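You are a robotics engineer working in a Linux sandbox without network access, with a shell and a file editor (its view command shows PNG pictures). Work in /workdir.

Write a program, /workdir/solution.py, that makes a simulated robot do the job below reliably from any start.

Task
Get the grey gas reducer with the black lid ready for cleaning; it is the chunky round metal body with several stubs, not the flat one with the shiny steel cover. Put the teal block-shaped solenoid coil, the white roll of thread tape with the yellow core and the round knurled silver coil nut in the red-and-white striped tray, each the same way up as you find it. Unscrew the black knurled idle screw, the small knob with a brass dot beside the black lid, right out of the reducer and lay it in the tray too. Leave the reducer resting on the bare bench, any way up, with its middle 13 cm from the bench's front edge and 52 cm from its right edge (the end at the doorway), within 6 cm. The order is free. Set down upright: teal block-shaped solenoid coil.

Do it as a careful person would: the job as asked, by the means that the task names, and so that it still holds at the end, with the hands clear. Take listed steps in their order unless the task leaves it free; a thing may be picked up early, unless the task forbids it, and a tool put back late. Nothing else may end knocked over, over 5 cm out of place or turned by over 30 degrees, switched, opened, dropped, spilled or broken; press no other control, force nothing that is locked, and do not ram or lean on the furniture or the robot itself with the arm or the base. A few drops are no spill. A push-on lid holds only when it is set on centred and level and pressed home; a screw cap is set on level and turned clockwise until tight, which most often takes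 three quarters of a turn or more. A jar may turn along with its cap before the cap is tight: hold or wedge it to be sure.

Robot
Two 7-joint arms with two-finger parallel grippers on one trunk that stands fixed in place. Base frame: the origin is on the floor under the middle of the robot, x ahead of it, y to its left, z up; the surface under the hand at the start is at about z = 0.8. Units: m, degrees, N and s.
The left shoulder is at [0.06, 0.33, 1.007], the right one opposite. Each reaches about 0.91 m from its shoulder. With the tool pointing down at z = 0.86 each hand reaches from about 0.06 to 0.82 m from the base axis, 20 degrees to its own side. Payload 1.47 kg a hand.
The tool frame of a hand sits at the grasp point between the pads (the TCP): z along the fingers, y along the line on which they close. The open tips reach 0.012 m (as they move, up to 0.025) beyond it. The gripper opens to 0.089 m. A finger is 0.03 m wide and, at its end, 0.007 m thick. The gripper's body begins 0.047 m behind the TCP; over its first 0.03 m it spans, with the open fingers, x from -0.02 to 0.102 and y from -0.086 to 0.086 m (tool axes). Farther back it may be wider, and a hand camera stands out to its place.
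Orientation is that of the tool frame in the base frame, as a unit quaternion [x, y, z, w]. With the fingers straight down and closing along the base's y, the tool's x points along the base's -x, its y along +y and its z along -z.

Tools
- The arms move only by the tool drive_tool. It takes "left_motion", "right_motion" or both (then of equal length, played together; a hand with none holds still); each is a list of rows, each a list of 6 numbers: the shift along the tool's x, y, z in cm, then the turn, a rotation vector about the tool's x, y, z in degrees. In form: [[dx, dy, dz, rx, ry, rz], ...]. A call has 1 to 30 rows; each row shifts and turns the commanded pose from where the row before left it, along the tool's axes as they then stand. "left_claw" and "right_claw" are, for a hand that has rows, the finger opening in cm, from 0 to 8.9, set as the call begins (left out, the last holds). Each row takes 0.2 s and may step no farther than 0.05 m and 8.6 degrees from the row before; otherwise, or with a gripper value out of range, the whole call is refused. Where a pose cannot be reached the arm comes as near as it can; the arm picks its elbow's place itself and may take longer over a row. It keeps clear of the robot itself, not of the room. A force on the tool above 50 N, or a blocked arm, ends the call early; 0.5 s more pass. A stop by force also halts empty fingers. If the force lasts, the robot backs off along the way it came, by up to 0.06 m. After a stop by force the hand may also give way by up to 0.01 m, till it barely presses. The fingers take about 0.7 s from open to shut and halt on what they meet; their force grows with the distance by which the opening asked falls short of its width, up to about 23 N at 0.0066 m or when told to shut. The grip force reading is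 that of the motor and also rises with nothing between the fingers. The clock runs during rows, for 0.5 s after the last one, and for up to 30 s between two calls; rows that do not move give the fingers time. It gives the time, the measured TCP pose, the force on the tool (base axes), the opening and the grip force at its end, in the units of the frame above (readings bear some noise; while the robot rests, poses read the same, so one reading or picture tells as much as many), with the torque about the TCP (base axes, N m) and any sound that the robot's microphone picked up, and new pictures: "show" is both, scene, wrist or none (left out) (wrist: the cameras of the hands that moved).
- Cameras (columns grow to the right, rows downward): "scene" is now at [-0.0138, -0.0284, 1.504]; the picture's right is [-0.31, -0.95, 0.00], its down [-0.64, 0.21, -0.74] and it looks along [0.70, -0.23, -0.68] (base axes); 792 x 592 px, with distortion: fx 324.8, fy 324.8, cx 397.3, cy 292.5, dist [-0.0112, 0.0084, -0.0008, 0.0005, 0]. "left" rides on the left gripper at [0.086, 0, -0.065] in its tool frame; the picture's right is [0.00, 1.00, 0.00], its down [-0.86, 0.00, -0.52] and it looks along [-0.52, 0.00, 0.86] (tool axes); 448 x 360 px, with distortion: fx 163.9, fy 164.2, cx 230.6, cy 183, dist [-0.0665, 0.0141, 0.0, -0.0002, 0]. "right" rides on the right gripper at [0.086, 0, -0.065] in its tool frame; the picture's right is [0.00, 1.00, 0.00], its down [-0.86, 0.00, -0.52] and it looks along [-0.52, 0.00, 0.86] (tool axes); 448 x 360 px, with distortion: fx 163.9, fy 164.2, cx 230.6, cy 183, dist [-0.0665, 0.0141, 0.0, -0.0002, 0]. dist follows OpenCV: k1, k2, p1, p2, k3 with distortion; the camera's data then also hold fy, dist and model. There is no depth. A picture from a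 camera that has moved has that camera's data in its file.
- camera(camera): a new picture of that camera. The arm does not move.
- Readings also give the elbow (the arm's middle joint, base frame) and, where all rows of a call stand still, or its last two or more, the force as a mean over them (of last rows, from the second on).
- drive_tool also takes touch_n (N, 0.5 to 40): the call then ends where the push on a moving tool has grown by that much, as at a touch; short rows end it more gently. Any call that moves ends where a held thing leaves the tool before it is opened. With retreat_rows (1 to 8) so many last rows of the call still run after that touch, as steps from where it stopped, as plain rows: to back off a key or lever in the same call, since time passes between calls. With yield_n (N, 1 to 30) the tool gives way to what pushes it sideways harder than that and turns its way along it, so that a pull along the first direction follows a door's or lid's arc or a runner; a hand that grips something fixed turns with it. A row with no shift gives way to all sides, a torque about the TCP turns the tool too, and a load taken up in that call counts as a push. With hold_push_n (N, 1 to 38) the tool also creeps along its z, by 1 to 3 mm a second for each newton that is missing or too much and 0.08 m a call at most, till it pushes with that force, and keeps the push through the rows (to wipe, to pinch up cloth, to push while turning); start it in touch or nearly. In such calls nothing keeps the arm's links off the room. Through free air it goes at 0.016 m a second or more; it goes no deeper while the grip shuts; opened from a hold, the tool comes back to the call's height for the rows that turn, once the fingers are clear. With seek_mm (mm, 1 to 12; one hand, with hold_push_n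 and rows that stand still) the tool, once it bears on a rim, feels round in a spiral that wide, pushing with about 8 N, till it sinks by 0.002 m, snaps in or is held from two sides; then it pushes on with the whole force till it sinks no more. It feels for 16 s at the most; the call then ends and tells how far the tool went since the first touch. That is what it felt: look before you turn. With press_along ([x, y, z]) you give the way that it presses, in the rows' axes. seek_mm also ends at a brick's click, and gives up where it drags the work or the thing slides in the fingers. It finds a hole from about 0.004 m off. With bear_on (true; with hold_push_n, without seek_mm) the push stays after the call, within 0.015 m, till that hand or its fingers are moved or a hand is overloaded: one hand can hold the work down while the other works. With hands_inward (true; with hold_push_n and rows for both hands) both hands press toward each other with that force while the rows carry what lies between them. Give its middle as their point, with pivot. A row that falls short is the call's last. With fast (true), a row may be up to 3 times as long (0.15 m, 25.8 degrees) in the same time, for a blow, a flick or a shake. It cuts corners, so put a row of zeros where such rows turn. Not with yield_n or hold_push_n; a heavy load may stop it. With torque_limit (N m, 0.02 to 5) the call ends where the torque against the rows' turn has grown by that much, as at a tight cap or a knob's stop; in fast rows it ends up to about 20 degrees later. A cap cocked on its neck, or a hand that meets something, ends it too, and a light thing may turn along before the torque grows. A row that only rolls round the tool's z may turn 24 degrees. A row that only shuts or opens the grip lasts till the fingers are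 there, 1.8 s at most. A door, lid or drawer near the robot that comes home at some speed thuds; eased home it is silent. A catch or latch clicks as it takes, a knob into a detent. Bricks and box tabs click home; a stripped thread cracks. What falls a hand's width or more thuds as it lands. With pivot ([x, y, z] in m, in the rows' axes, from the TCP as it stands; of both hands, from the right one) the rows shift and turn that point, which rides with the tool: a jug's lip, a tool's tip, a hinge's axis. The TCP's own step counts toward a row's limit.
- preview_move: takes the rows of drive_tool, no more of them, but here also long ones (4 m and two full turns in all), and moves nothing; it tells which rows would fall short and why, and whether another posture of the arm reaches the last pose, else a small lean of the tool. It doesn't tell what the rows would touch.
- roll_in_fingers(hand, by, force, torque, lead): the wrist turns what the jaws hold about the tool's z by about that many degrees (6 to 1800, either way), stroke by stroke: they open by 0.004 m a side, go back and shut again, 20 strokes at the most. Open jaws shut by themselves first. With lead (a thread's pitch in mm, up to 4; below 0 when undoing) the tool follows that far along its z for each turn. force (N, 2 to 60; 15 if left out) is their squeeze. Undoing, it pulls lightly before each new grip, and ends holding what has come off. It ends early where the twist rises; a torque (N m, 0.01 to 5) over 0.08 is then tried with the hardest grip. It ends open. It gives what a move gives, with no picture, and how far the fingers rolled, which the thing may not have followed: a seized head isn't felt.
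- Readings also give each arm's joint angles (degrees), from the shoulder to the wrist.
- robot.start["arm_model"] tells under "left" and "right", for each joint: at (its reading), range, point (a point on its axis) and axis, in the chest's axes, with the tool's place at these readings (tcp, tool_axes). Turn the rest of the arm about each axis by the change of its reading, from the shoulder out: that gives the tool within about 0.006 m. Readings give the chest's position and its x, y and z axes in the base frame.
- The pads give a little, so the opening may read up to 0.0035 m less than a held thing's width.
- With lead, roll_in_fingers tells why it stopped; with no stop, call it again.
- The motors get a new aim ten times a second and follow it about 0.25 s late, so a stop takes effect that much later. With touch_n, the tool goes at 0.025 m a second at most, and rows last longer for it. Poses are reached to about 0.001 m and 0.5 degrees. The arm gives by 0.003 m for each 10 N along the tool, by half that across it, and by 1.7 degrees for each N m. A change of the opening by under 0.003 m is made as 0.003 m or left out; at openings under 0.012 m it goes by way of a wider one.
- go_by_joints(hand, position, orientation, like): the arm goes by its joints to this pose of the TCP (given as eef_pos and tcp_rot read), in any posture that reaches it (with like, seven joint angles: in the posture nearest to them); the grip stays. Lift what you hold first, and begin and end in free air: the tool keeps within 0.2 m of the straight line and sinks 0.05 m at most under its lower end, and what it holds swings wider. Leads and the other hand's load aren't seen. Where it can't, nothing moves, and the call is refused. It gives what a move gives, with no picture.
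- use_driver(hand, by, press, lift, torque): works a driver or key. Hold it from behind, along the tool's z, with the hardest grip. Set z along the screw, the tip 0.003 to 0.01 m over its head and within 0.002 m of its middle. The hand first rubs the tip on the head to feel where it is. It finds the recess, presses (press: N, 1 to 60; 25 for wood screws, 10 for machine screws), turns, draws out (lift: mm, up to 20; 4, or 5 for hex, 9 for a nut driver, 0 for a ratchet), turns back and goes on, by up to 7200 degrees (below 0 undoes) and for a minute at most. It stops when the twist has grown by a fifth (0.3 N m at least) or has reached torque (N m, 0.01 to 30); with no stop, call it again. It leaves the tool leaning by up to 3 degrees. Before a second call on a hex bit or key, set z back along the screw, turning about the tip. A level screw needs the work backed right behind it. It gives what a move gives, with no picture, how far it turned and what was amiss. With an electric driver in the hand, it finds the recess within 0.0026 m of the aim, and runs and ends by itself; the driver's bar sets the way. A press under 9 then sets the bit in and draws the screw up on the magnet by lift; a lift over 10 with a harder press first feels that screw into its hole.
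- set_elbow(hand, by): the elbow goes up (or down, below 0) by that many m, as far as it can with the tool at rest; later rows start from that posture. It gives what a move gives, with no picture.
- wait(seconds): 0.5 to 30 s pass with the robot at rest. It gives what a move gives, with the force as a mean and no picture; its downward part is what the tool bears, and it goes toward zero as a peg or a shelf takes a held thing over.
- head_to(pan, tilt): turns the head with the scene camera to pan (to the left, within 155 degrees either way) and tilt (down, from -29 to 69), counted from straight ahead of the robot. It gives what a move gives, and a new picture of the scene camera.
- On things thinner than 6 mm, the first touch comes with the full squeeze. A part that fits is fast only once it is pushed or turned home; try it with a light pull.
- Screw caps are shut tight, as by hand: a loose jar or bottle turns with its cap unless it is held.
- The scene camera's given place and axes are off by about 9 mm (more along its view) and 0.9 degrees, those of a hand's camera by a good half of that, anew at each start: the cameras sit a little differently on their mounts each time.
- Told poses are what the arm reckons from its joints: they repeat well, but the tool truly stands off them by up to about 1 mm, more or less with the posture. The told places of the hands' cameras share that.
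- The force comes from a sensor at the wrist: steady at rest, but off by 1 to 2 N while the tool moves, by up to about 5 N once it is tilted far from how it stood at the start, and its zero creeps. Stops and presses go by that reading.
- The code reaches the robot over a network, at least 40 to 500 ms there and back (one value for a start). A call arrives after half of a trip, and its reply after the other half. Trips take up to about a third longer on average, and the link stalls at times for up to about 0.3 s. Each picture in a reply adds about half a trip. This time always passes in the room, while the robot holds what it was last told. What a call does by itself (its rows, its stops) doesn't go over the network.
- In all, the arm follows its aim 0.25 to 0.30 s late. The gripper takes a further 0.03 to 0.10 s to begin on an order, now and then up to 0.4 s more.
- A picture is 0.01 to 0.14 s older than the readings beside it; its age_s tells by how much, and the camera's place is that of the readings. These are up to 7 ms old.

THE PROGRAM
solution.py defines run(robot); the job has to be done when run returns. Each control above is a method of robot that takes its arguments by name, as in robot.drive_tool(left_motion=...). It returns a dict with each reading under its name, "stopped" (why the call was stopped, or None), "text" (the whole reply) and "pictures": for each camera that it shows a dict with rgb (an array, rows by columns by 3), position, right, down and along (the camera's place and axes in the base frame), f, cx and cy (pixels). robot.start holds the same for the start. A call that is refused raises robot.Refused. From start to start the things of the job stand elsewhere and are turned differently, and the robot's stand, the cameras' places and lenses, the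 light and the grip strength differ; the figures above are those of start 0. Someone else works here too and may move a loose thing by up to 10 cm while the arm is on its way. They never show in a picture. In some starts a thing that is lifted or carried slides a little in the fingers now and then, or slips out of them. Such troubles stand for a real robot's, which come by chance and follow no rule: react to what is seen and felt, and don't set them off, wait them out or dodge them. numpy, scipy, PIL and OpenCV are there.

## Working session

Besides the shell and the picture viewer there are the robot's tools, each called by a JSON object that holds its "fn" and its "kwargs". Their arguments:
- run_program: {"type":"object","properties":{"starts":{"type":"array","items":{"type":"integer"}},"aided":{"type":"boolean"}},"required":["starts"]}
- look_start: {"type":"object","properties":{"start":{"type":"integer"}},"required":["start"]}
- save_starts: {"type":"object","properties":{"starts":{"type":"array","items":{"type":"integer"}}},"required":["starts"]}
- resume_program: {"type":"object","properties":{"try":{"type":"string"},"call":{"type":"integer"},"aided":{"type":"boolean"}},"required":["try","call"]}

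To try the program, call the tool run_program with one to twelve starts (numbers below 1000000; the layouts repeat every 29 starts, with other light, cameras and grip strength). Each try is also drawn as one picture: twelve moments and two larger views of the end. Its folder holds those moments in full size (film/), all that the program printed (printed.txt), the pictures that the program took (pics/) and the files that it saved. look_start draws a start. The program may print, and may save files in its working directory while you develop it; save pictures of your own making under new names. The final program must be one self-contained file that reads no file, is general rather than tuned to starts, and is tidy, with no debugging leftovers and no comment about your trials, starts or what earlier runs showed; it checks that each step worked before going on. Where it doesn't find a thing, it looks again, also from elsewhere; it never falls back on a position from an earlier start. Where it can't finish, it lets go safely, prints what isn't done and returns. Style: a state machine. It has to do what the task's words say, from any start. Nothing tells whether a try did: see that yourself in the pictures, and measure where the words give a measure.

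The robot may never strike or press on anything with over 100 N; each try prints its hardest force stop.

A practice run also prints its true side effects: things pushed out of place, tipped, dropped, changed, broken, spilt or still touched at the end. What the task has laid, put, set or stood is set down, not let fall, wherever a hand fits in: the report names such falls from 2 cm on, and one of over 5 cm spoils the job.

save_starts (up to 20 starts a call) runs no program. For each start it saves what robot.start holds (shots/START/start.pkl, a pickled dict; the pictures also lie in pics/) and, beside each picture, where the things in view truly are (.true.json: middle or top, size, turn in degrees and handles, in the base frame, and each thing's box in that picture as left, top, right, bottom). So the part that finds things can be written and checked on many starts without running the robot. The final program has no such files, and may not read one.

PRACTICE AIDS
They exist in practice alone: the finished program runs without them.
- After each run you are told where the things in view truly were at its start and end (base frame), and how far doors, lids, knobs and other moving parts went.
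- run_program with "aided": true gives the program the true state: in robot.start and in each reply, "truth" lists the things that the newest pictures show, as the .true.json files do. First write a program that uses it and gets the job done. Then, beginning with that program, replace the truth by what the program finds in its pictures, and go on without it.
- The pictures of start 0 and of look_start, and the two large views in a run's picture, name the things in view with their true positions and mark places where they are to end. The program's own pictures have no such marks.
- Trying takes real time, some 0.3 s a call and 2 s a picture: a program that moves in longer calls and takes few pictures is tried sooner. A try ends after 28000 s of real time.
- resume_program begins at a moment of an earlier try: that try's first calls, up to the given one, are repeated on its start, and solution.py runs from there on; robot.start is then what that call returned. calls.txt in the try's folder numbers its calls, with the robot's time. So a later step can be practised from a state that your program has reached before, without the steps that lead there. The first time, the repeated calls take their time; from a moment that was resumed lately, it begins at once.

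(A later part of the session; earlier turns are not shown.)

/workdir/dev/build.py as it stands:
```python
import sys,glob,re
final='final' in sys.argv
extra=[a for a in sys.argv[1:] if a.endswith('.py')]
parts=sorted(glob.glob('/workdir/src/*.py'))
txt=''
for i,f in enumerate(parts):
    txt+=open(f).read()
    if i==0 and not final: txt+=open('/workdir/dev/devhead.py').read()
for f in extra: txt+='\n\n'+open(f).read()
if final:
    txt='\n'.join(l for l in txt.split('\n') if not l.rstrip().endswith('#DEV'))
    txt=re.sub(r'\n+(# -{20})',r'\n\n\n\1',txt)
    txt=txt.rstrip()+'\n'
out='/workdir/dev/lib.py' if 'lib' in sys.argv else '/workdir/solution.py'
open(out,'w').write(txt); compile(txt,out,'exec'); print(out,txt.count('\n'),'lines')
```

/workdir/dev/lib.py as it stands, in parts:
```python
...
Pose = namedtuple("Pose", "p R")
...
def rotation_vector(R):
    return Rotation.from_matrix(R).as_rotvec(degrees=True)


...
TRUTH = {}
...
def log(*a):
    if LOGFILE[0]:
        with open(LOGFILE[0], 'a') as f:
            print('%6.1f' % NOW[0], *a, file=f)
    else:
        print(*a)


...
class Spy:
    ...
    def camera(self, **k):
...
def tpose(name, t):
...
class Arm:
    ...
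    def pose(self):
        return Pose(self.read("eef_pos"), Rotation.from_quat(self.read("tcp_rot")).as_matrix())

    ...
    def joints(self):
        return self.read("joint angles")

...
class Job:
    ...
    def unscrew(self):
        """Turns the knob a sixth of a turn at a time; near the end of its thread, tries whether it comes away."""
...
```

```bash
cd /workdir && grep -E 'stroke|UNSCREW' runs/055_start107/log.txt | cut -c1-150 | head -12; for r in runs/055_start{200,202,207,208,23,26,27,30,34,35,37} runs/048_start2*; do echo $(basename $r) $(grep 'stroke 64' $r/log.txt | sed 's/.*stroke 64 [0-9.]* //; s/ tilt.*//' ) '|' $(grep pull $r/log.txt | awk '{k=$3; gsub(/[][]/," "); a[k]=$4" "sprintf("(%.1f,%.1f)",sqrt($5*$5+$6*$6),$7)} END{for(k=62;k<75;k++) if(k in a) printf "%d:%s ",k,a[k]}'); done
```

```text
 162.9 UNSCREW screw
 164.8    stroke 0 0.0189 [-0.2 -0.8 -0.3] 60.1 err [ 1.5  0.9 -0.8] yaw 0.2 tilt 60/61 [0.657, 0.069, 0.912]
 207.5    stroke 8 0.0189 [ 0.3 -0.7 -0.5] 60.1 err [ 2.5  0.9 -0.8] yaw 0.2 tilt 60/61 [0.656, 0.069, 0.913]
 251.0    stroke 16 0.0189 [ 0.5 -0.7 -0.3] 60.1 err [ 2.5 -0.1 -0.8] yaw 1.2 tilt 60/61 [0.655, 0.068, 0.913]
 293.7    stroke 24 0.0189 [ 1.1 -0.6 -0. ] 60.2 err [ 3.5 -0.1 -1.8] yaw 1.2 tilt 60/61 [0.655, 0.067, 0.914]
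 337.2    stroke 32 0.0179 [ 0.8 -0.2 -0.6] 60.2 err [ 3.5 -0.1 -1.8] yaw 1.2 tilt 60/61 [0.654, 0.066, 0.915]
 379.7    stroke 40 0.0189 [ 1.   0.1 -0.4] 60.2 err [ 3.5 -0.1 -1.8] yaw 1.2 tilt 60/61 [0.653, 0.065, 0.916]
 422.1    stroke 48 0.0179 [ 0.9 -0.7 -0.6] 60.0 BAD err [ 4.5 -0.1 -1.8] yaw 1.2 tilt 60/61 [0.653, 0.064, 0.916]
 465.0    stroke 56 0.0189 [1.  0.1 0.1] 60.2 BAD err [ 4.5 -0.1 -1.8] yaw 1.2 tilt 60/61 [0.653, 0.062, 0.917]
 525.2    stroke 64 0.0185 [ 1.2 -2.8 -0.4] 59.3 err [ 3.5  0.9 -1.8] yaw -1.8 tilt 60/60 [0.655, 0.058, 0.919]
 609.9 UNSCREW screw
 611.8    stroke 0 0.0092 [ 0.5 -0.   0.3] 60.5 err [ 0.3 -0.3  0.2] yaw -0.0 tilt 60/61 [0.617, -0.022, 0.814]
055_start200 [ 0.4 -0.1 -0.7] 60.2 err [ 1.7 0.9 -1.3] yaw -0.4 | 62:0.15 (2.2,3.9) 63:0.15 (2.0,3.2) 64:0.15 (1.9,2.9) 65:0.9 (0.5,-0.1)
055_start202 [ 0.6 -1.3 -0. ] 59.9 BAD err [ 4.2 -1.1 -2.7] yaw -0.7 | 62:0.3 (0.4,3.6) 63:0.15 (1.1,1.9) 64:0.3 (0.5,3.5) 65:0.15 (0.7,1.6) 66:0.9 (1.6,0.2)
055_start207 [ 0.1 -0.1 -0.2] 59.8 err [ 1.8 -0.3 -1. ] yaw -0.5 | 62:0.15 (1.5,1.9) 63:0.15 (1.5,1.9) 64:0.3 (1.5,3.2) 65:0.15 (1.3,2.5) 66:0.9 (0.2,-0.1)
055_start208 [0.3 0.8 0.2] 60.1 BAD err [ 3.4 -2.7 -1.2] yaw -0.5 | 62:0.15 (2.5,4.6) 63:0.15 (2.7,3.4) 64:0.15 (1.9,1.8) 65:0.9 (0.4,-0.1)
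055_start23 [ 1. -0.4 -0.5] 60.1 err [ 3.5 -0.6 -1.9] yaw -2.0 | 62:0.15 (1.4,1.9) 63:0.15 (1.2,2.2) 64:0.3 (0.2,3.6) 65:0.9 (0.8,1.2)
055_start26 [ 1.2 -0.9 -0.2] 60.3 err [ 2.7 0.1 -0.9] yaw 0.4 | 62:0.3 (1.8,2.8) 63:0.15 (1.1,2.1) 64:0.15 (1.4,1.6) 65:0.15 (2.0,2.0) 66:0.9 (0.5,-0.0)
055_start27 [0.7 0.1 0.5] 59.7 err [ 0.9 -0.5 -2.1] yaw -0.6 | 62:0.15 (1.5,2.2) 63:0.3 (0.9,4.1) 64:0.3 (1.1,3.6) 65:0.9 (0.6,-0.0)
055_start30 [0.7 0.4 0.6] 59.9 err [ 2.7 -0.9 -1.2] yaw -0.9 | 62:0.15 (1.8,2.6) 63:0.15 (1.6,2.6) 64:0.15 (2.1,3.2) 65:0.15 (1.4,2.0) 66:0.9 (0.4,0.3)
055_start34 [ 0.2 -0. -0.4] 60.4 err [ 1.3 -1. -1.2] yaw -0.6 | 62:0.15 (1.9,2.3) 63:0.15 (1.6,3.0) 64:0.15 (1.4,2.2) 65:0.9 (0.4,0.1)
055_start35 [-0. -0. -0.5] 60.1 err [ 3.5 -1.1 -0.9] yaw -0.6 | 62:0.15 (3.2,2.4) 63:0.15 (3.3,3.6) 64:0.15 (4.3,3.6) 65:0.9 (0.5,-0.1)
055_start37 [ 0.6 -0.2 -0.7] 60.3 err [ 2.9 -1.1 -1.2] yaw -0.7 | 62:0.15 (1.7,2.9) 63:0.15 (1.6,1.7) 64:0.15 (1.9,1.7) 65:0.15 (1.5,1.7) 66:0.9 (0.4,0.2)
048_start200 [ 1. -1.4 1. ] 60.1 err [ 0.6 0.1 -0.6] yaw 1.6 | 62:0.15 (1.7,2.1) 63:0.15 (1.7,1.6) 64:0.15 (2.1,1.8) 65:0.15 (1.4,2.6) 66:0.9 (0.4,-0.2)
048_start201 [ 0.8 -0.8 -0.8] 60.2 err [ 3.1 0.6 -1. ] yaw -0.6 | 62:0.15 (1.3,2.2) 63:0.15 (2.0,1.9) 64:0.15 (1.6,2.1) 65:0.3 (0.3,3.8) 66:0.9 (0.6,0.4)
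048_start202 [-0.2 -0.2 -0.1] 60.0 err [ 2.5 -1.2 -2.3] yaw 0.5 | 62:0.3 (0.8,3.2) 63:0.15 (1.6,1.7) 64:0.15 (1.5,2.2) 65:0.15 (1.2,2.1) 66:0.9 (0.2,-0.1)
048_start203 [ 0.9 -0.2 0.6] 60.1 err [ 4.2 0.8 -1.2] yaw 0.0 | 62:0.15 (2.1,3.0) 63:0.15 (1.6,2.7) 64:0.15 (1.4,2.5) 65:0.15 (1.6,1.8) 66:0.9 (0.3,-0.0)
048_start204 [ 0.1 -0.1 -0.2] 60.0 err [ 1.7 1.8 -0.5] yaw 0.4 | 62:0.15 (1.8,2.0) 63:0.15 (1.6,2.8) 64:0.15 (0.9,1.7) 65:0.9 (0.6,0.4)
048_start205 [ 1.4 0.3 -0.3] 60.1 err [ 3.5 0.5 -1.7] yaw 0.3 | 62:0.15 (1.7,1.8) 63:0.15 (1.8,1.7) 64:0.15 (1.6,1.5) 65:0.15 (1.8,1.7) 66:0.9 (0.5,0.1)
048_start206 [ 0.2 -0.7 -0.6] 59.9 err [-0.8 -0.3 -1.4] yaw 0.8 | 62:0.15 (1.7,1.7) 63:0.3 (0.9,2.7) 64:0.15 (1.1,2.4) 65:0.15 (1.4,2.1) 66:0.9 (0.1,-0.0)
048_start207 [ 0.8 -0.5 0.2] 60.0 err [ 1.3 -1.2 -1.2] yaw 0.4 | 62:0.15 (1.6,1.9) 63:0.15 (1.7,1.8) 64:0.15 (1.4,1.9) 65:0.15 (1.4,2.4) 66:0.9 (0.1,-0.0)
048_start208 [ 0.7 -0.2 0.6] 60.3 err [ 2.9 -2.2 -1.6] yaw 0.4 | 62:0.3 (0.9,3.6) 63:0.15 (1.4,2.3) 64:0.15 (2.0,1.6) 65:0.15 (1.7,1.6) 66:0.9 (0.4,-0.1)
048_start209 [ 0.1 -0.2 -0.5] 59.7 err [ 2.4 0.9 -1.2] yaw -0.6 | 62:0.15 (1.7,1.8) 63:0.3 (0.8,2.8) 64:0.15 (1.5,3.1) 65:0.15 (1.5,1.5) 66:0.9 (0.7,0.3)
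048_start210 [ 0.4 0.2 -0.1] 59.9 err [ 2.4 -0.2 -1.3] yaw -0.6 | 62:0.15 (1.6,1.6) 63:0.15 (1.1,1.9) 64:0.15 (1.5,1.6) 65:0.9 (0.4,-0.1)
048_start211 [ 0.7 -0.3 -1. ] 60.4 err [ 3.9 -0.9 -1.2] yaw -2.7 | 62:0.15 (1.0,2.1) 63:0.15 (1.7,1.7) 64:0.15 (0.8,1.7) 65:0.15 (1.5,1.7) 66:0.9 (1.5,0.7)
```

```bash
cd /workdir && grep -c . runs/055_start107/calls.txt; awk '$2>480 && $2<560' runs/055_start107/calls.txt | head -50 | tr '\n' ';'; echo; for f in runs/0[2-5]*/log.txt; do n=$(grep pull $f | tail -1 | awk '{print $3}'); [ -n "$n" ] && echo $n; done | sort -n | uniq -c; grep -l 'did not close on the knob' runs/0[2-5]*/log.txt
```

```text
396
251 480.9 s drive_tool;252 482.8 s drive_tool;253 484.3 s drive_tool;254 486.2 s drive_tool;255 488.4 s drive_tool;256 489.7 s drive_tool;257 491.9 s drive_tool;258 493.6 s drive_tool;259 495.4 s drive_tool;260 496.3 s drive_tool;261 498.4 s drive_tool;262 499.9 s drive_tool;263 501.8 s drive_tool;264 503.6 s drive_tool;265 505.3 s drive_tool;266 506.3 s drive_tool;267 509.1 s drive_tool;268 510.4 s drive_tool;269 512.6 s drive_tool;270 514.3 s drive_tool;271 516.1 s drive_tool;272 517.8 s drive_tool;273 518.8 s drive_tool;274 521.6 s drive_tool;275 522.9 s drive_tool;276 525.2 s drive_tool;277 526.9 s drive_tool;278 528.7 s drive_tool;279 529.6 s drive_tool;280 532.5 s drive_tool;281 533.8 s drive_tool;282 535.8 s drive_tool;283 537.6 s drive_tool;284 539.3 s drive_tool;285 541.1 s drive_tool;286 542.0 s drive_tool;287 544.8 s drive_tool;288 546.3 s drive_tool;289 548.2 s drive_tool;290 550.0 s drive_tool;291 551.7 s drive_tool;292 552.7 s drive_tool;293 555.5 s drive_tool;294 556.9 s drive_tool;295 558.8 s drive_tool;
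     16 65
     40 66
      1 70
runs/055_start107/log.txt
```

```bash
cd /workdir && cat > dev/e33.py <<'EOF'
def run(robot):
    robot = Spy(robot)
    job = Job(robot)
    arm = job.arm
    g = arm.pose
    call = job.link.call
    def verbose(control, **k):
        r = call(control, **k)
        m = np.array(k['right_motion']).sum(0)
        t = TRUTH.get('reducer', {}); s = TRUTH.get('screw', {})
        log('   >', m[[2, 5]].round(2), k.get('right_claw'), 'pos', ((arm.pose.p - g.p) @ g.R * 1000).round(1), 'rot', rotation_vector(g.R.T @ arm.pose.R).round(1), 'F', (arm.force @ g.R).round(1), 'open', arm.opening, 'q', arm.joints.round(), r['stopped'], t.get('centre'), t.get('yaw'), s.get('centre'), s.get('tilt'))
        if m[2] > 0 or k.get('right_claw', 0) > 3:
            robot.camera(camera='right')
        return r
    job.link.call = verbose
    job.strokes = 60
    job.known['reducer'] = tpose('reducer', TRUTH['reducer']) if 'reducer' in TRUTH else Pose(np.zeros(3), np.eye(3))
    try:
        job.unscrew()
    except Setback as s:
        log('SETBACK', s)
EOF
python3 dev/build.py dev/e33.py
```

```text
/workdir/solution.py 1730 lines
```

{"fn": "resume_program", "kwargs": {"try": "055_start107", "call": 253, "aided": true}}

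```text
start 107: the program ran to its end; ended at 539 s after 39 calls; force stops 0; side effects: idle screw is still touched; picture: runs/056_start107/film.png
truly, at the start (base frame, m): teal solenoid coil middle [0.595, -0.002, 0.825], turned -125.0 degrees; striped card tray top [0.41, -0.07, 0.802], turned -90.0 degrees; thread tape spool middle [0.579, 0.087, 0.813], turned 108.0 degrees; knurled coil nut middle [0.655, -0.06, 0.811], turned -90.0 degrees; black-lidded gas reducer middle [0.733, 0.082, 0.857], turned 168.0 degrees; bench front strip top [0.41, 0.28, 0.8], turned -90.0 degrees; striped card tray middle [0.41, -0.07, 0.81], turned -90.0 degrees; hex key middle [0.575, -0.131, 0.807], turned -88.0 degrees; green screwdriver middle [0.612, -0.216, 0.817], turned -107.0 degrees; black knurled idle screw middle [0.657, 0.069, 0.912], turned 168.0 degrees
truly, at the end (base frame, m): teal solenoid coil middle [0.413, -0.115, 0.824], turned 180.0 degrees; striped card tray top [0.41, -0.07, 0.802], turned -90.0 degrees; thread tape spool middle [0.413, -0.069, 0.812], turned 122.0 degrees; knurled coil nut middle [0.399, -0.012, 0.81], turned -90.0 degrees; black-lidded gas reducer middle [0.729, 0.082, 0.857], turned 168.0 degrees; bench front strip top [0.41, 0.28, 0.8], turned -90.0 degrees; black knurled idle screw middle [0.647, 0.031, 0.935], turned -174.0 degrees; hex key middle [0.575, -0.131, 0.807], turned -88.0 degrees; green screwdriver middle [0.612, -0.216, 0.817], turned -107.0 degrees; 19 mm spanner middle [0.705, -0.188, 0.809], turned -87.0 degrees; striped card tray middle [0.41, -0.07, 0.81], turned -90.0 degrees; crumpled clear wrapper middle [0.896, 0.091, 0.803], its own corners [[0.858, 0.13, 0.8], [0.88, 0.04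, 0.802], [0.933, 0.054, 0.8], [0.911, 0.144, 0.8]], 99% lying open; black hose elbow middle [0.885, 0.189, 0.811], turned -90.0 degrees; blue jar lid middle [0.755, -0.312, 0.813], turned -90.0 degrees; 10 mm spanner middle [0.988, -0.026, 0.803], turned -96.0 degrees; cotton waste wad middle [0.622, 0.758, 0.82]
```

```bash
cd /workdir; ls; ls src; wc -l src/*.py; ls old | tail; ls runs | tail -20
```

```text
dev
old
pics
runs
shots
solution.py
src
start0
00_head.py
05_things.py
10_arm.py
20_view.py
30_match.py
35_looks.py
40_plan.py
50_job.py
  136 src/00_head.py
  103 src/05_things.py
  273 src/10_arm.py
  102 src/20_view.py
  117 src/30_match.py
  187 src/35_looks.py
  192 src/40_plan.py
  494 src/50_job.py
 1604 total
40_plan.py
50_job.py
final_028.py
src_022
src_027
src_038
src_039
src_048
src_053
src_aided
054_start205
054_start206
054_start207
054_start208
054_start209
054_start210
054_start211
055_start107
055_start200
055_start202
055_start207
055_start208
055_start23
055_start26
055_start27
055_start30
055_start34
055_start35
055_start37
056_start107
```

```bash
cd /workdir; cat src/50_job.py
```

```text
# ---------------------------------------------------------------- the job

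class State(Enum):
    SURVEY = auto()
    CHOOSE = auto()
    SEARCH = auto()
    APPROACH_PART = auto()
    PICK_PART = auto()
    APPROACH_SCREW = auto()
    UNSCREW = auto()
    GRIP_REDUCER = auto()
    CARRY = auto()
    SET_DOWN = auto()
    RECOVER = auto()
    INSPECT = auto()
    FINISH = auto()
    DONE = auto()


TASKS = {"tape": "the thread tape is not in the tray, the right way up",
         "coil": "the solenoid coil does not stand upright in the tray",
         "nut": "the coil nut is not in the tray, the right way up",
         "screw": "the idle screw does not lie in the tray",
         "reducer": "the reducer does not rest at its place on the bare bench"}
MOST_TRIES, MOST_SETBACKS, MOST_STROKES = 12, 25, 90
# The right camera's round over the bench, mirrored for the left: what it looks at, from where, the hand's heading.
# Some headings point into the round and some out of it, or a shift of the camera would pass for a change of scale.
SURVEY = [((0.42, -0.15), (0.34, -0.16, 1.20), 170), ((0.58, -0.02), (0.42, -0.08, 1.12), 150),
          ((0.58, -0.02), (0.54, -0.17, 1.15), 80), ((0.60, 0.00), (0.50, 0.08, 1.12), 100),
          ((0.55, -0.02), (0.58, 0.06, 1.13), 50), ((0.52, -0.05), (0.66, -0.04, 1.14), 0),
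          ((0.56, -0.02), (0.62, -0.17, 1.12), -45), ((0.58, -0.02), (0.52, -0.21, 1.10), -85),
          ((0.58, -0.02), (0.52, 0.03, 1.15), -60), ((0.62, 0.00), (0.60, -0.08, 1.15), 10)]
WORK_AREA = np.array([0.25, -0.45]), np.array([0.92, 0.42])


class Job:
    def __init__(self, robot):
        self.link = Link(robot)
        self.right, self.left = Arm(self.link, "right"), Arm(self.link, "left")
        self.arm = self.right
        self.corner = None  # of the bench
        self.known = {}  # where each thing was last known to be
        self.doubtful = set()  # the things that may no longer be there
        self.snags = []  # where the fingers met something unknown
        self.task = self.grasp = self.hold = self.release = None
        self.strokes, self.screw_is_out, self.inspected = 0, False, False
        self.tries, self.postponed, self.searches, self.counts = Counter(), Counter(), Counter(), Counter()

    def run(self):
        state = State.SURVEY
        while state is not State.DONE:
            log(state.name, self.task or '')  #DEV
            try:
                state = getattr(self, state.name.lower())()
            except Setback as setback:
                log('SETBACK', setback)  #DEV
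                self.counts["setbacks"] += 1
                over = state is State.FINISH or self.counts["setbacks"] > MOST_SETBACKS + 3
                state = State.DONE if over else State.RECOVER
        for task in self.pending():
            print(f"Not done: {TASKS[task]}.")

    # what is known

    @property
    def goal(self):
        return compose(self.corner, Pose(GOAL_FROM_CORNER, np.eye(3)))

    def sure(self):
        return {name: pose for name, pose in self.known.items() if name not in self.doubtful}

    def obstacles(self, without=None, reserved=()):
        surroundings = [] if self.corner is None else [placed(SURROUNDINGS, self.corner)]
        return Obstacles({name: pose for name, pose in self.known.items() if name != without},
                         [*surroundings, *self.snags, *reserved])

    def is_done(self, name):
        sure = self.sure()
        if name not in sure or "tray" not in sure or self.corner is None:
            return False
        pose = sure[name]
        if name == "reducer":
            return np.linalg.norm((pose.p - self.goal.p)[:2]) < 0.045 and foot_of(name, pose) < BENCH_Z + 0.008
        right_way_up = name in ANY_WAY_UP or is_upright(pose)
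        return right_way_up and in_tray(pose, sure["tray"]) and foot_of(name, pose) < BENCH_Z + 0.011

    def pending(self):
        return [task for task in TASKS if not self.is_done(task)]

    def note(self, name, pose):
        """Records a sighting, or that the thing was not seen; returns whether it was."""
        if pose is None:
            self.doubtful.add(name)
            return False
        if name == "tray" and name in self.known and gap(pose, self.known[name])[0] > 0.006:
            for part in [part for part in PARTS if part in self.known and in_tray(self.known[part], self.known[name])]:
                self.known[part] = compose(pose, relative(self.known[part], self.known[name]))
        self.known[name] = pose
        self.doubtful.discard(name)
        self.searches[name] = 0
        return True

    def see(self, name, *views, strictness=1.0):
        return self.note(name, track(name, self.known[name], views, self.sure(), strictness))

    # looking

    def use(self, arm):
        if arm is not self.arm:
            self.arm.park(self.obstacles())
            self.arm = arm
        return arm

    def travel(self, goal, opening=None):
        self.arm.travel(goal, self.obstacles(), opening, self.hold.load if self.hold else None)

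    def look(self):
        return self.arm.look(self.hold.load if self.hold else None)

    def overview(self):
        """Pictures of the whole work area, each time from slightly other places; the first calibrate the camera."""
        arm, views = self.arm, []
        mirror = np.array([1, -arm.side, 1])
        offset = 0.03 * level(100 * self.counts["overviews", arm]) if self.counts["overviews", arm] else 0.0
        self.counts["overviews", arm] += 1
        if arm.pose.p[2] < 1.05:
            self.travel(arm.ready, WIDE_OPEN)
        for target, eye, heading in SURVEY:
            pose = looking_at(mirror * (*target, MAT_Z), mirror * eye + offset, -arm.side * heading)
            if arm.posture(pose) is not None:
                arm.jump(pose)
                views.append(self.look())
        if arm.camera_error is None:
            arm.camera_error = mounting_error(views)
            for view in views:
                view.correct(arm.camera_error)
        return views

    def look_round(self, point, attempt=0):
        """Pictures of a place on the bench from several sides."""
        bearing = azimuth_of(point - self.arm.shoulder)
        sides = bearing - self.arm.side * (np.array([-120, -40, 40, 120]) + (0, 25, -15)[attempt % 3])
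        return self.look_from(np.append(point[:2], MAT_Z + 0.01), [(side, 0.13, 0.16, side) for side in sides])

    def look_at_reducer(self, attempt=0):
        """Pictures of the reducer from the side of its stubs."""
        reducer = self.known["reducer"]
        yaw, wider = azimuth_of(reducer.R[:, 0]), 1 + 0.15 * attempt
        return self.look_from(reducer.p, [(yaw + side, wider * reach, wider * height, yaw + heading)
                                          for side, reach, height, heading
                                          in ((10, 0.17, 0.20, -25), (85, 0.12, 0.24, -5), (55, 0.17, 0.17, -5))])

    def look_from(self, point, viewpoints):
        """Pictures from those viewpoints (side, distance, height, heading) that the hand can get to, or near to."""
        arm, views, obstacles = self.arm, [], self.obstacles()
        shape = np.vstack([hand_shape(WIDE_OPEN)] + ([as_spheres(self.hold.load)] if self.hold else []))
        for side, distance, height, heading in viewpoints:
            inward = unit((arm.shoulder - point) * [1, 1, 0])
            eyes = (point + distance * level(side) + (height + higher) * Z + nearer * inward
                    for nearer, higher in itertools.product((0.0, 0.05, 0.1, 0.16), (0.0, 0.04, 0.09)))
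            poses = (looking_at(point, eye, heading, PAST_THE_LOAD if self.hold else CAMERA_AXIS) for eye in eyes)
            pose = next((pose for pose in poses if obstacles.clearance(shape, [pose]) > 0.03
                         and arm.posture(pose) is not None), None)
            try:
                if pose is not None:
                    self.travel(pose, WIDE_OPEN)
                    views.append(self.look())
            except NoWay:
                log('   no way to viewpoint', side)  #DEV
                continue
        if len(views) < 2:
            raise Setback("too few viewpoints could be reached")
        return views

    # the states

    def survey(self):
        """Finds the bench's corner and all things that are not surely known."""
        self.counts["surveys"] += 1
        if self.counts["surveys"] == 1:
            self.left.jump(self.left.rest)
        self.use(self.right)
        views = self.overview()
        for name in LOOKS:
            if name not in self.sure() and (name != "screw" or self.screw_is_out):
                self.note(name, search(name, views, *WORK_AREA, self.sure()))
        if self.corner is None and "tray" in self.known:
            self.corner = find_corner(views, (0.15, -0.8), self.known["tray"].p[:2] - 0.07)
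        return State.CHOOSE

    def choose(self):
        """Picks the next task, and first has whatever it needs looked for."""
        if self.counts["setbacks"] > MOST_SETBACKS:
            return State.FINISH
        if self.corner is None:
            return State.SURVEY if self.counts["surveys"] < 4 else State.FINISH
        if any(self.searches[name] < 2 + self.postponed[name] for name in self.doubtful):
            return State.SEARCH
        if self.hold:
            return State.CARRY
        if "tray" in self.doubtful:
            self.postponed["tray"] += 1
            return State.CHOOSE if self.postponed["tray"] < 4 else State.FINISH
        open_tasks = [task for task in self.pending() if self.tries[task] < MOST_TRIES]
        if "screw" in open_tasks and "reducer" in open_tasks and not self.screw_is_out:
            open_tasks.remove("reducer")  # at its new place the knob is hard to reach
        if not open_tasks:
            return State.FINISH if self.inspected else State.INSPECT
        self.task = min(open_tasks, key=self.rank)
        self.tries[self.task] += 1
        self.inspected = False
        in_reducer = self.task == "screw" and not self.screw_is_out
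        if ("reducer" if in_reducer else self.task) in self.doubtful:
            return self.postpone()
        if in_reducer:
            return State.APPROACH_SCREW
        return State.GRIP_REDUCER if self.task == "reducer" else State.APPROACH_PART

    def rank(self, task):
        """A task that does not get on lets others go first. The reducer waits, as it takes up the spare room."""
        return self.postponed[task] + self.tries[task] // 4 + (task == "reducer")

    def postpone(self):
        log('   POSTPONE', self.task)  #DEV
        self.postponed[self.task] += 1
        self.snags = []
        return State.CHOOSE

    def search(self):
        """Looks for a doubtful thing round its last place, and every third time over the whole bench."""
        name = min((name for name in LOOKS if name in self.doubtful), key=lambda name: self.searches[name]
                   - self.postponed[name])
        attempt = self.searches[name]
        self.searches[name] += 1
        if name not in self.known or attempt % 3 == 2:
            views, area = self.overview(), WORK_AREA
        else:
            point = self.known[name].p
            if name == "reducer":
                self.use(self.arm if self.hold else self.right)
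                views = self.look_at_reducer(1 + attempt % 3)
            else:
                views = self.look_round(point, attempt)
            area = point[:2] - 0.2, point[:2] + 0.2
        self.note(name, search(name, views, *area, self.sure()))
        return State.CHOOSE

    def targets(self, name, on_bench, lying=None):
        """Where a thing may be set down. In the tray, room is left for the tape, which needs the most."""
        if name == "reducer":
            return reducer_places(self.goal, self.obstacles(name))
        attitude = np.eye(3) if lying is None else lying
        if on_bench:
            return spare_places(name, attitude, self.corner, self.obstacles(name))
        tray = self.known["tray"]
        reserved = [] if name == "tape" or self.is_done("tape") else [placed(TAPE_SHAFT, tray)]
        return tray_places(name, attitude, tray, self.obstacles(name, reserved))

    def choose_grasp(self, name):
        """A grasp for taking a part to the tray, else for standing it up on the bench, else for merely moving it."""
        pose, obstacles = self.known[name], self.obstacles(name)
        for on_bench, loose in ((False, False), (False, True) if name in ANY_WAY_UP else (True, False), (True, True)):
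            targets = self.targets(name, on_bench, pose.R if loose else None)
            grasp = plan_grasp(name, pose, loose, (self.right, self.left), targets, obstacles)
            if grasp:
                log('   plan', grasp.arm.name, grasp.pose.p.round(3), 'heading', round(heading_of(grasp.pose.R)), 'lean', round(180 - tilt_of(grasp.pose.R)), 'w %.3f open %.3f' % grasp[2:4], 'bench' * on_bench, 'loose' * loose)  #DEV
                return grasp
        return None

    def approach_part(self):
        self.grasp = self.choose_grasp(self.task)
        if self.grasp is None:
            return self.postpone()
        arm, tool, _, opening, _ = self.grasp
        if self.use(arm).camera_error is None:
            self.overview()
        self.travel(backed(tool, HOVER), opening)
        return State.PICK_PART if self.follow_part() else State.CHOOSE

    def follow_part(self):
        """Moves the grasp along with a fresh sighting of the part; returns whether it is still good."""
        before = self.known[self.task]
        if not self.see(self.task, self.look(), strictness=0.7):
            return False
        after, tool = self.known[self.task], self.grasp.pose
        turn = 0 if self.task in ROUND_PARTS else rotation_vector(after.R @ before.R.T)[2]
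        self.grasp = self.grasp._replace(pose=Pose(after.p + rz(turn) @ (tool.p - before.p), rz(turn) @ tool.R))
        return np.linalg.norm(after.p - before.p) < 0.01 and abs(turn) < 15

    def pick_part(self):
        arm, name, part = self.arm, self.task, PARTS[self.task]
        arm.go(backed(self.grasp.pose, min(part.height, WIDE_BAND) + 0.012), step=0.02)
        if not self.follow_part():
            arm.go(backed(self.grasp.pose, HOVER), step=0.02)
            return State.CHOOSE
        _, tool, width, opening, loose = self.grasp
        arm.go(backed(tool, min(part.height, WIDE_BAND) + 0.006), step=0.02)
        self.doubtful.add(name)
        if arm.feel(tool):
            log('   early', (gap(arm.pose, tool)[0] * 1000).round(1), arm.force)  #DEV
            if gap(arm.pose, tool)[0] > 0.35 * part.height:
                tips = np.outer((-1, 1), (opening / 2 + 0.004) * Y) + fingertip(opening) * Z
                self.snags.append(placed(tips, arm.pose))
                raise Setback(f"the fingers met something on their way down to the {name}")
            arm.go(backed(arm.pose, 0.002))
        found = arm.grip(part.width - 0.010)
        log('   width', found, arm.force)  #DEV
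        if not (part.width if loose else width) - 0.005 < found < width + 0.005:
            raise Setback(f"the fingers did not close on the {name}")
        return self.take(hold_of(name, self.known[name], arm.pose, found, loose))

    def take(self, hold):
        self.hold, self.snags = hold, []
        self.known.pop(hold.name, None)
        self.doubtful.discard(hold.name)
        return State.CARRY

    def let_go(self):
        """Opens the fingers and takes them away from the thing, which is to be looked at before it counts."""
        arm, hold = self.arm, self.hold
        self.hold = None
        self.known[hold.name] = compose(arm.pose, inverted(hold.tool))
        self.doubtful.add(hold.name)
        if hold.name == "reducer":
            arm.grip(WIDE_OPEN)
            sink = arm.pose.p[2] - MAT_Z - drum_grip(REDUCER_STANCE).p[2]
            if sink > 0.002:  # it has tipped in the grip and lies on the lower finger, which lets it down
                arm.feel(at_height(backed(arm.pose, sink), arm.pose.p[2] - sink), 16.0)
            log('   sunk', (1000 * (arm.pose.p[2] - BENCH_Z - drum_grip(REDUCER_STANCE).p[2])).round(1), arm.force)  #DEV
            arm.go(backed(arm.pose, 0.10), step=0.015)
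        else:
            arm.grip(hold.width + RELEASE_PLAY)
            arm.go(shifted(arm.pose, HOVER * Z), step=0.015)

    def approach_screw(self):
        arm = self.use(self.right)
        views = self.look_at_reducer()
        if not self.see("reducer", *views):
            return State.CHOOSE
        grip = knob_grip(self.known["reducer"])
        self.travel(backed(grip, 0.06), PARTS["screw"].width + KNOB_PLAY)
        arm.go(backed(grip, 0.03))
        raised = min(self.strokes * STROKE_LEAD, THREAD_LENGTH)
        knob = compose(self.known["reducer"], Pose(KNOB_TOP + (raised - KNOB_HALF) * Z, np.eye(3)))
        if self.tries["screw"] % 2 and is_missing(KNOB, knob, self.look(), 0.003):  # every other try goes by touch
            self.doubtful.add("reducer")
            raise Setback("the knob is not where it should be")
        if arm.feel(grip) and gap(arm.pose, grip)[0] > 0.003:
            self.doubtful.add("reducer")
            raise Setback("the fingers met something on their way to the screw")
        return State.UNSCREW

    def unscrew(self):
        """Turns the knob a sixth of a turn at a time; near the end of its thread, tries whether it comes away."""
        arm, width, rest = self.arm, PARTS["screw"].width, None
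        grip = arm.pose  #DEV
        for stroke in range(MOST_STROKES):
            stopped = arm.rows([STILL] * 2 + [[0, 0, 0, 0, 0, -20]] * 3, width - 0.009)
            if stroke % 8 == 0: log('   stroke', stroke, arm.opening, ((arm.pose.p - grip.p) @ grip.R * 1000).round(1), gap(arm.pose, grip)[1].round(1), versus('reducer', self.known['reducer']), TRUTH.get('screw', {}).get('centre'))  #DEV
            if stopped or abs(arm.opening - width) > 0.004:
                if stroke == 0 and self.strokes > 0 and arm.opening < width:
                    self.screw_is_out = True
                    self.note("screw", standing("screw", np.eye(3), at_height(arm.pose, MAT_Z).p))
                    self.doubtful.add("screw")
                raise Setback("the fingers did not close on the knob")
            self.strokes += 1
            if rest is not None and self.strokes * STROKE_LEAD > THREAD_LENGTH - 0.0007 and self.comes_away(rest):
                self.screw_is_out = True
                self.take(drawn_screw(arm.opening))
                arm.go(backed(arm.pose, 0.025), step=0.005)
                return State.CARRY
            arm.grip(width + KNOB_PLAY)
            rest = arm.force
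            if arm.rows([[0, 0, 0, 0, 0, 20]] * 3):
                raise Setback("the fingers caught on the reducer")
        raise Setback("the screw does not come out")

    def comes_away(self, rest):
        """Pulls a little further each time; if something holds against it, eases the hand back."""
        arm, pulled = self.arm, 0.0
        for pull in (0.15, 0.15, 0.2, 0.4):
            arm.rows([[0, 0, -pull, 0, 0, 0]] + [STILL] * 4)
            pulled += pull
            log('   pull', self.strokes, pulled, ((arm.force - rest) @ arm.pose.R).round(1), arm.opening, TRUTH.get('reducer', {}).get('tilt'))  #DEV
            if (arm.force - rest) @ arm.pose.R[:, 2] > 1.5:
                arm.rows([[0, 0, pulled, 0, 0, 0]])
                return False
        return arm.opening > PARTS["screw"].width - 0.004

    def grip_reducer(self):
        arm = self.use(self.right)
        views = self.look_at_reducer()
        if not self.see("reducer", *views):
            return State.CHOOSE
        self.travel(backed(drum_grip(self.known["reducer"]), 0.10), WIDE_OPEN)
        views.append(self.look())
        if not (self.see("reducer", views[-1], strictness=0.85) and self.see("reducer", *views)):
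            return State.CHOOSE
        grip = drum_grip(self.known["reducer"])
        arm.go(backed(grip, 0.075), step=0.02)
        self.doubtful.add("reducer")
        arm.feel(grip, 4.0)
        log('   short', (gap(arm.pose, grip)[0] * 1000).round(1), gap(arm.pose, grip)[1].round(1), arm.force, arm.joints)  #DEV
        if gap(arm.pose, grip)[0] > 0.005:
            raise Setback("the fingers did not get round the reducer")
        width = arm.grip(DRUM_WIDTH - 0.025)
        log('   width', width, arm.force)  #DEV
        if abs(width - DRUM_WIDTH) > 0.007:
            raise Setback("the fingers did not close on the reducer")
        return self.take(hold_of("reducer", self.known["reducer"], arm.pose, width))

    def carry(self):
        """Takes the held thing low over the bench to above its place."""
        arm, hold, obstacles = self.arm, self.hold, self.obstacles()
        for_tray = hold.name in ANY_WAY_UP or (hold.name in PARTS and hold.lying is None)
        for on_bench in (False, True) if for_tray and "tray" not in self.doubtful else (True,):
            targets = self.targets(hold.name, on_bench, hold.lying)
            plan = plan_carry(arm, arm.pose, arm.joints, hold, targets, obstacles)
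            if plan:
                break
        else:
            raise NoWay(f"no way was found to carry the {hold.name}")
        self.release, way = plan
        log('   carry', 'bench' * on_bench, 'foot %.3f' % placed(hold.load, way[-1])[:, 2].min(), 'heading', round(heading_of(self.release.R)), 'slot', (relative(compose(self.release, inverted(hold.tool)), self.known['tray']).p * 1000).round())  #DEV
        dev_carry(self, way)  #DEV
        # The arm sags under the reducer, and if that slips, the fingers would drag it on by a stub.
        leg, slack = (3, 0.02) if hold.name == "reducer" else (len(way), 0.008)
        for first in range(0, len(way), leg):
            arm.arrive(way[first:first + leg], slack=slack)
            if arm.opening < hold.width - 0.006:
                raise Setback(f"the {hold.name} has slipped out")
        may_check = not on_bench and self.counts["tray missed", hold.name] < 2
        if may_check and is_missing(TRAY, self.known["tray"], self.look(), 0.004):
            self.counts["tray missed", hold.name] += 1
            self.doubtful.add("tray")
            return State.CHOOSE
        return State.SET_DOWN

    def set_down(self):
        """Lowers the held thing until it touches, lets go and looks whether it rests there."""
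        arm, name, above = self.arm, self.hold.name, self.arm.pose
        target = compose(self.release, inverted(self.hold.tool))
        touched = arm.feel(shifted(self.release, -0.007 * Z), {"reducer": 9.0, "screw": 1.5}.get(name, 2.5))
        log('   down', touched, ((arm.pose.p - self.release.p) * 1000).round(1), arm.force, arm.opening)  #DEV
        early = touched and arm.pose.p[2] > self.release.p[2] + 0.014
        if early and name != "reducer" and not self.counts["blocked", name]:
            self.counts["blocked", name] += 1
            arm.go(above, step=0.01)
            self.doubtful |= {"tray"} | {part for part in PARTS if self.is_done(part)}
            return State.CHOOSE
        self.let_go()
        self.known[name] = target
        self.see(name, self.look())
        return State.CHOOSE

    def recover(self):
        """Gets the hand into free air after a setback. What it still holds is set down where it is."""
        arm, hold = self.arm, self.hold
        log('   recover', arm.pose.p, arm.opening, arm.force, self.link.reading['stopped'])  #DEV
        if hold:
            if arm.opening > hold.width - 0.006 and not self.link.has_dropped:
                arm.feel(shifted(arm.pose, (BENCH_Z - 0.005 - placed(hold.load, arm.pose)[:, 2].min()) * Z),
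                         9.0 if hold.name == "reducer" else 2.5)
            self.let_go()
        elif arm.pose.p[2] < 1.0:
            arm.grip(arm.opening + 0.012)
            arm.play(between(arm.pose, backed(arm.pose, 0.09), 0.02, 7.0))
        return State.CHOOSE

    def inspect(self):
        """Looks afresh at all that has been done."""
        self.inspected = True
        self.counts["inspections"] += 1
        if self.counts["inspections"] < 4:
            self.use(self.right)
            if self.is_done("reducer"):
                self.see("reducer", *self.look_at_reducer())
            views = self.look_round(self.known["tray"].p)
            for name in ["tray"] + [part for part in PARTS if self.is_done(part)]:
                self.see(name, *views)
        return State.CHOOSE

    def finish(self):
        if self.hold:
            self.recover()
        self.arm.park(self.obstacles())
        return State.DONE


def run(robot):
    robot = Spy(robot)  #DEV
    Job(robot).run()
```

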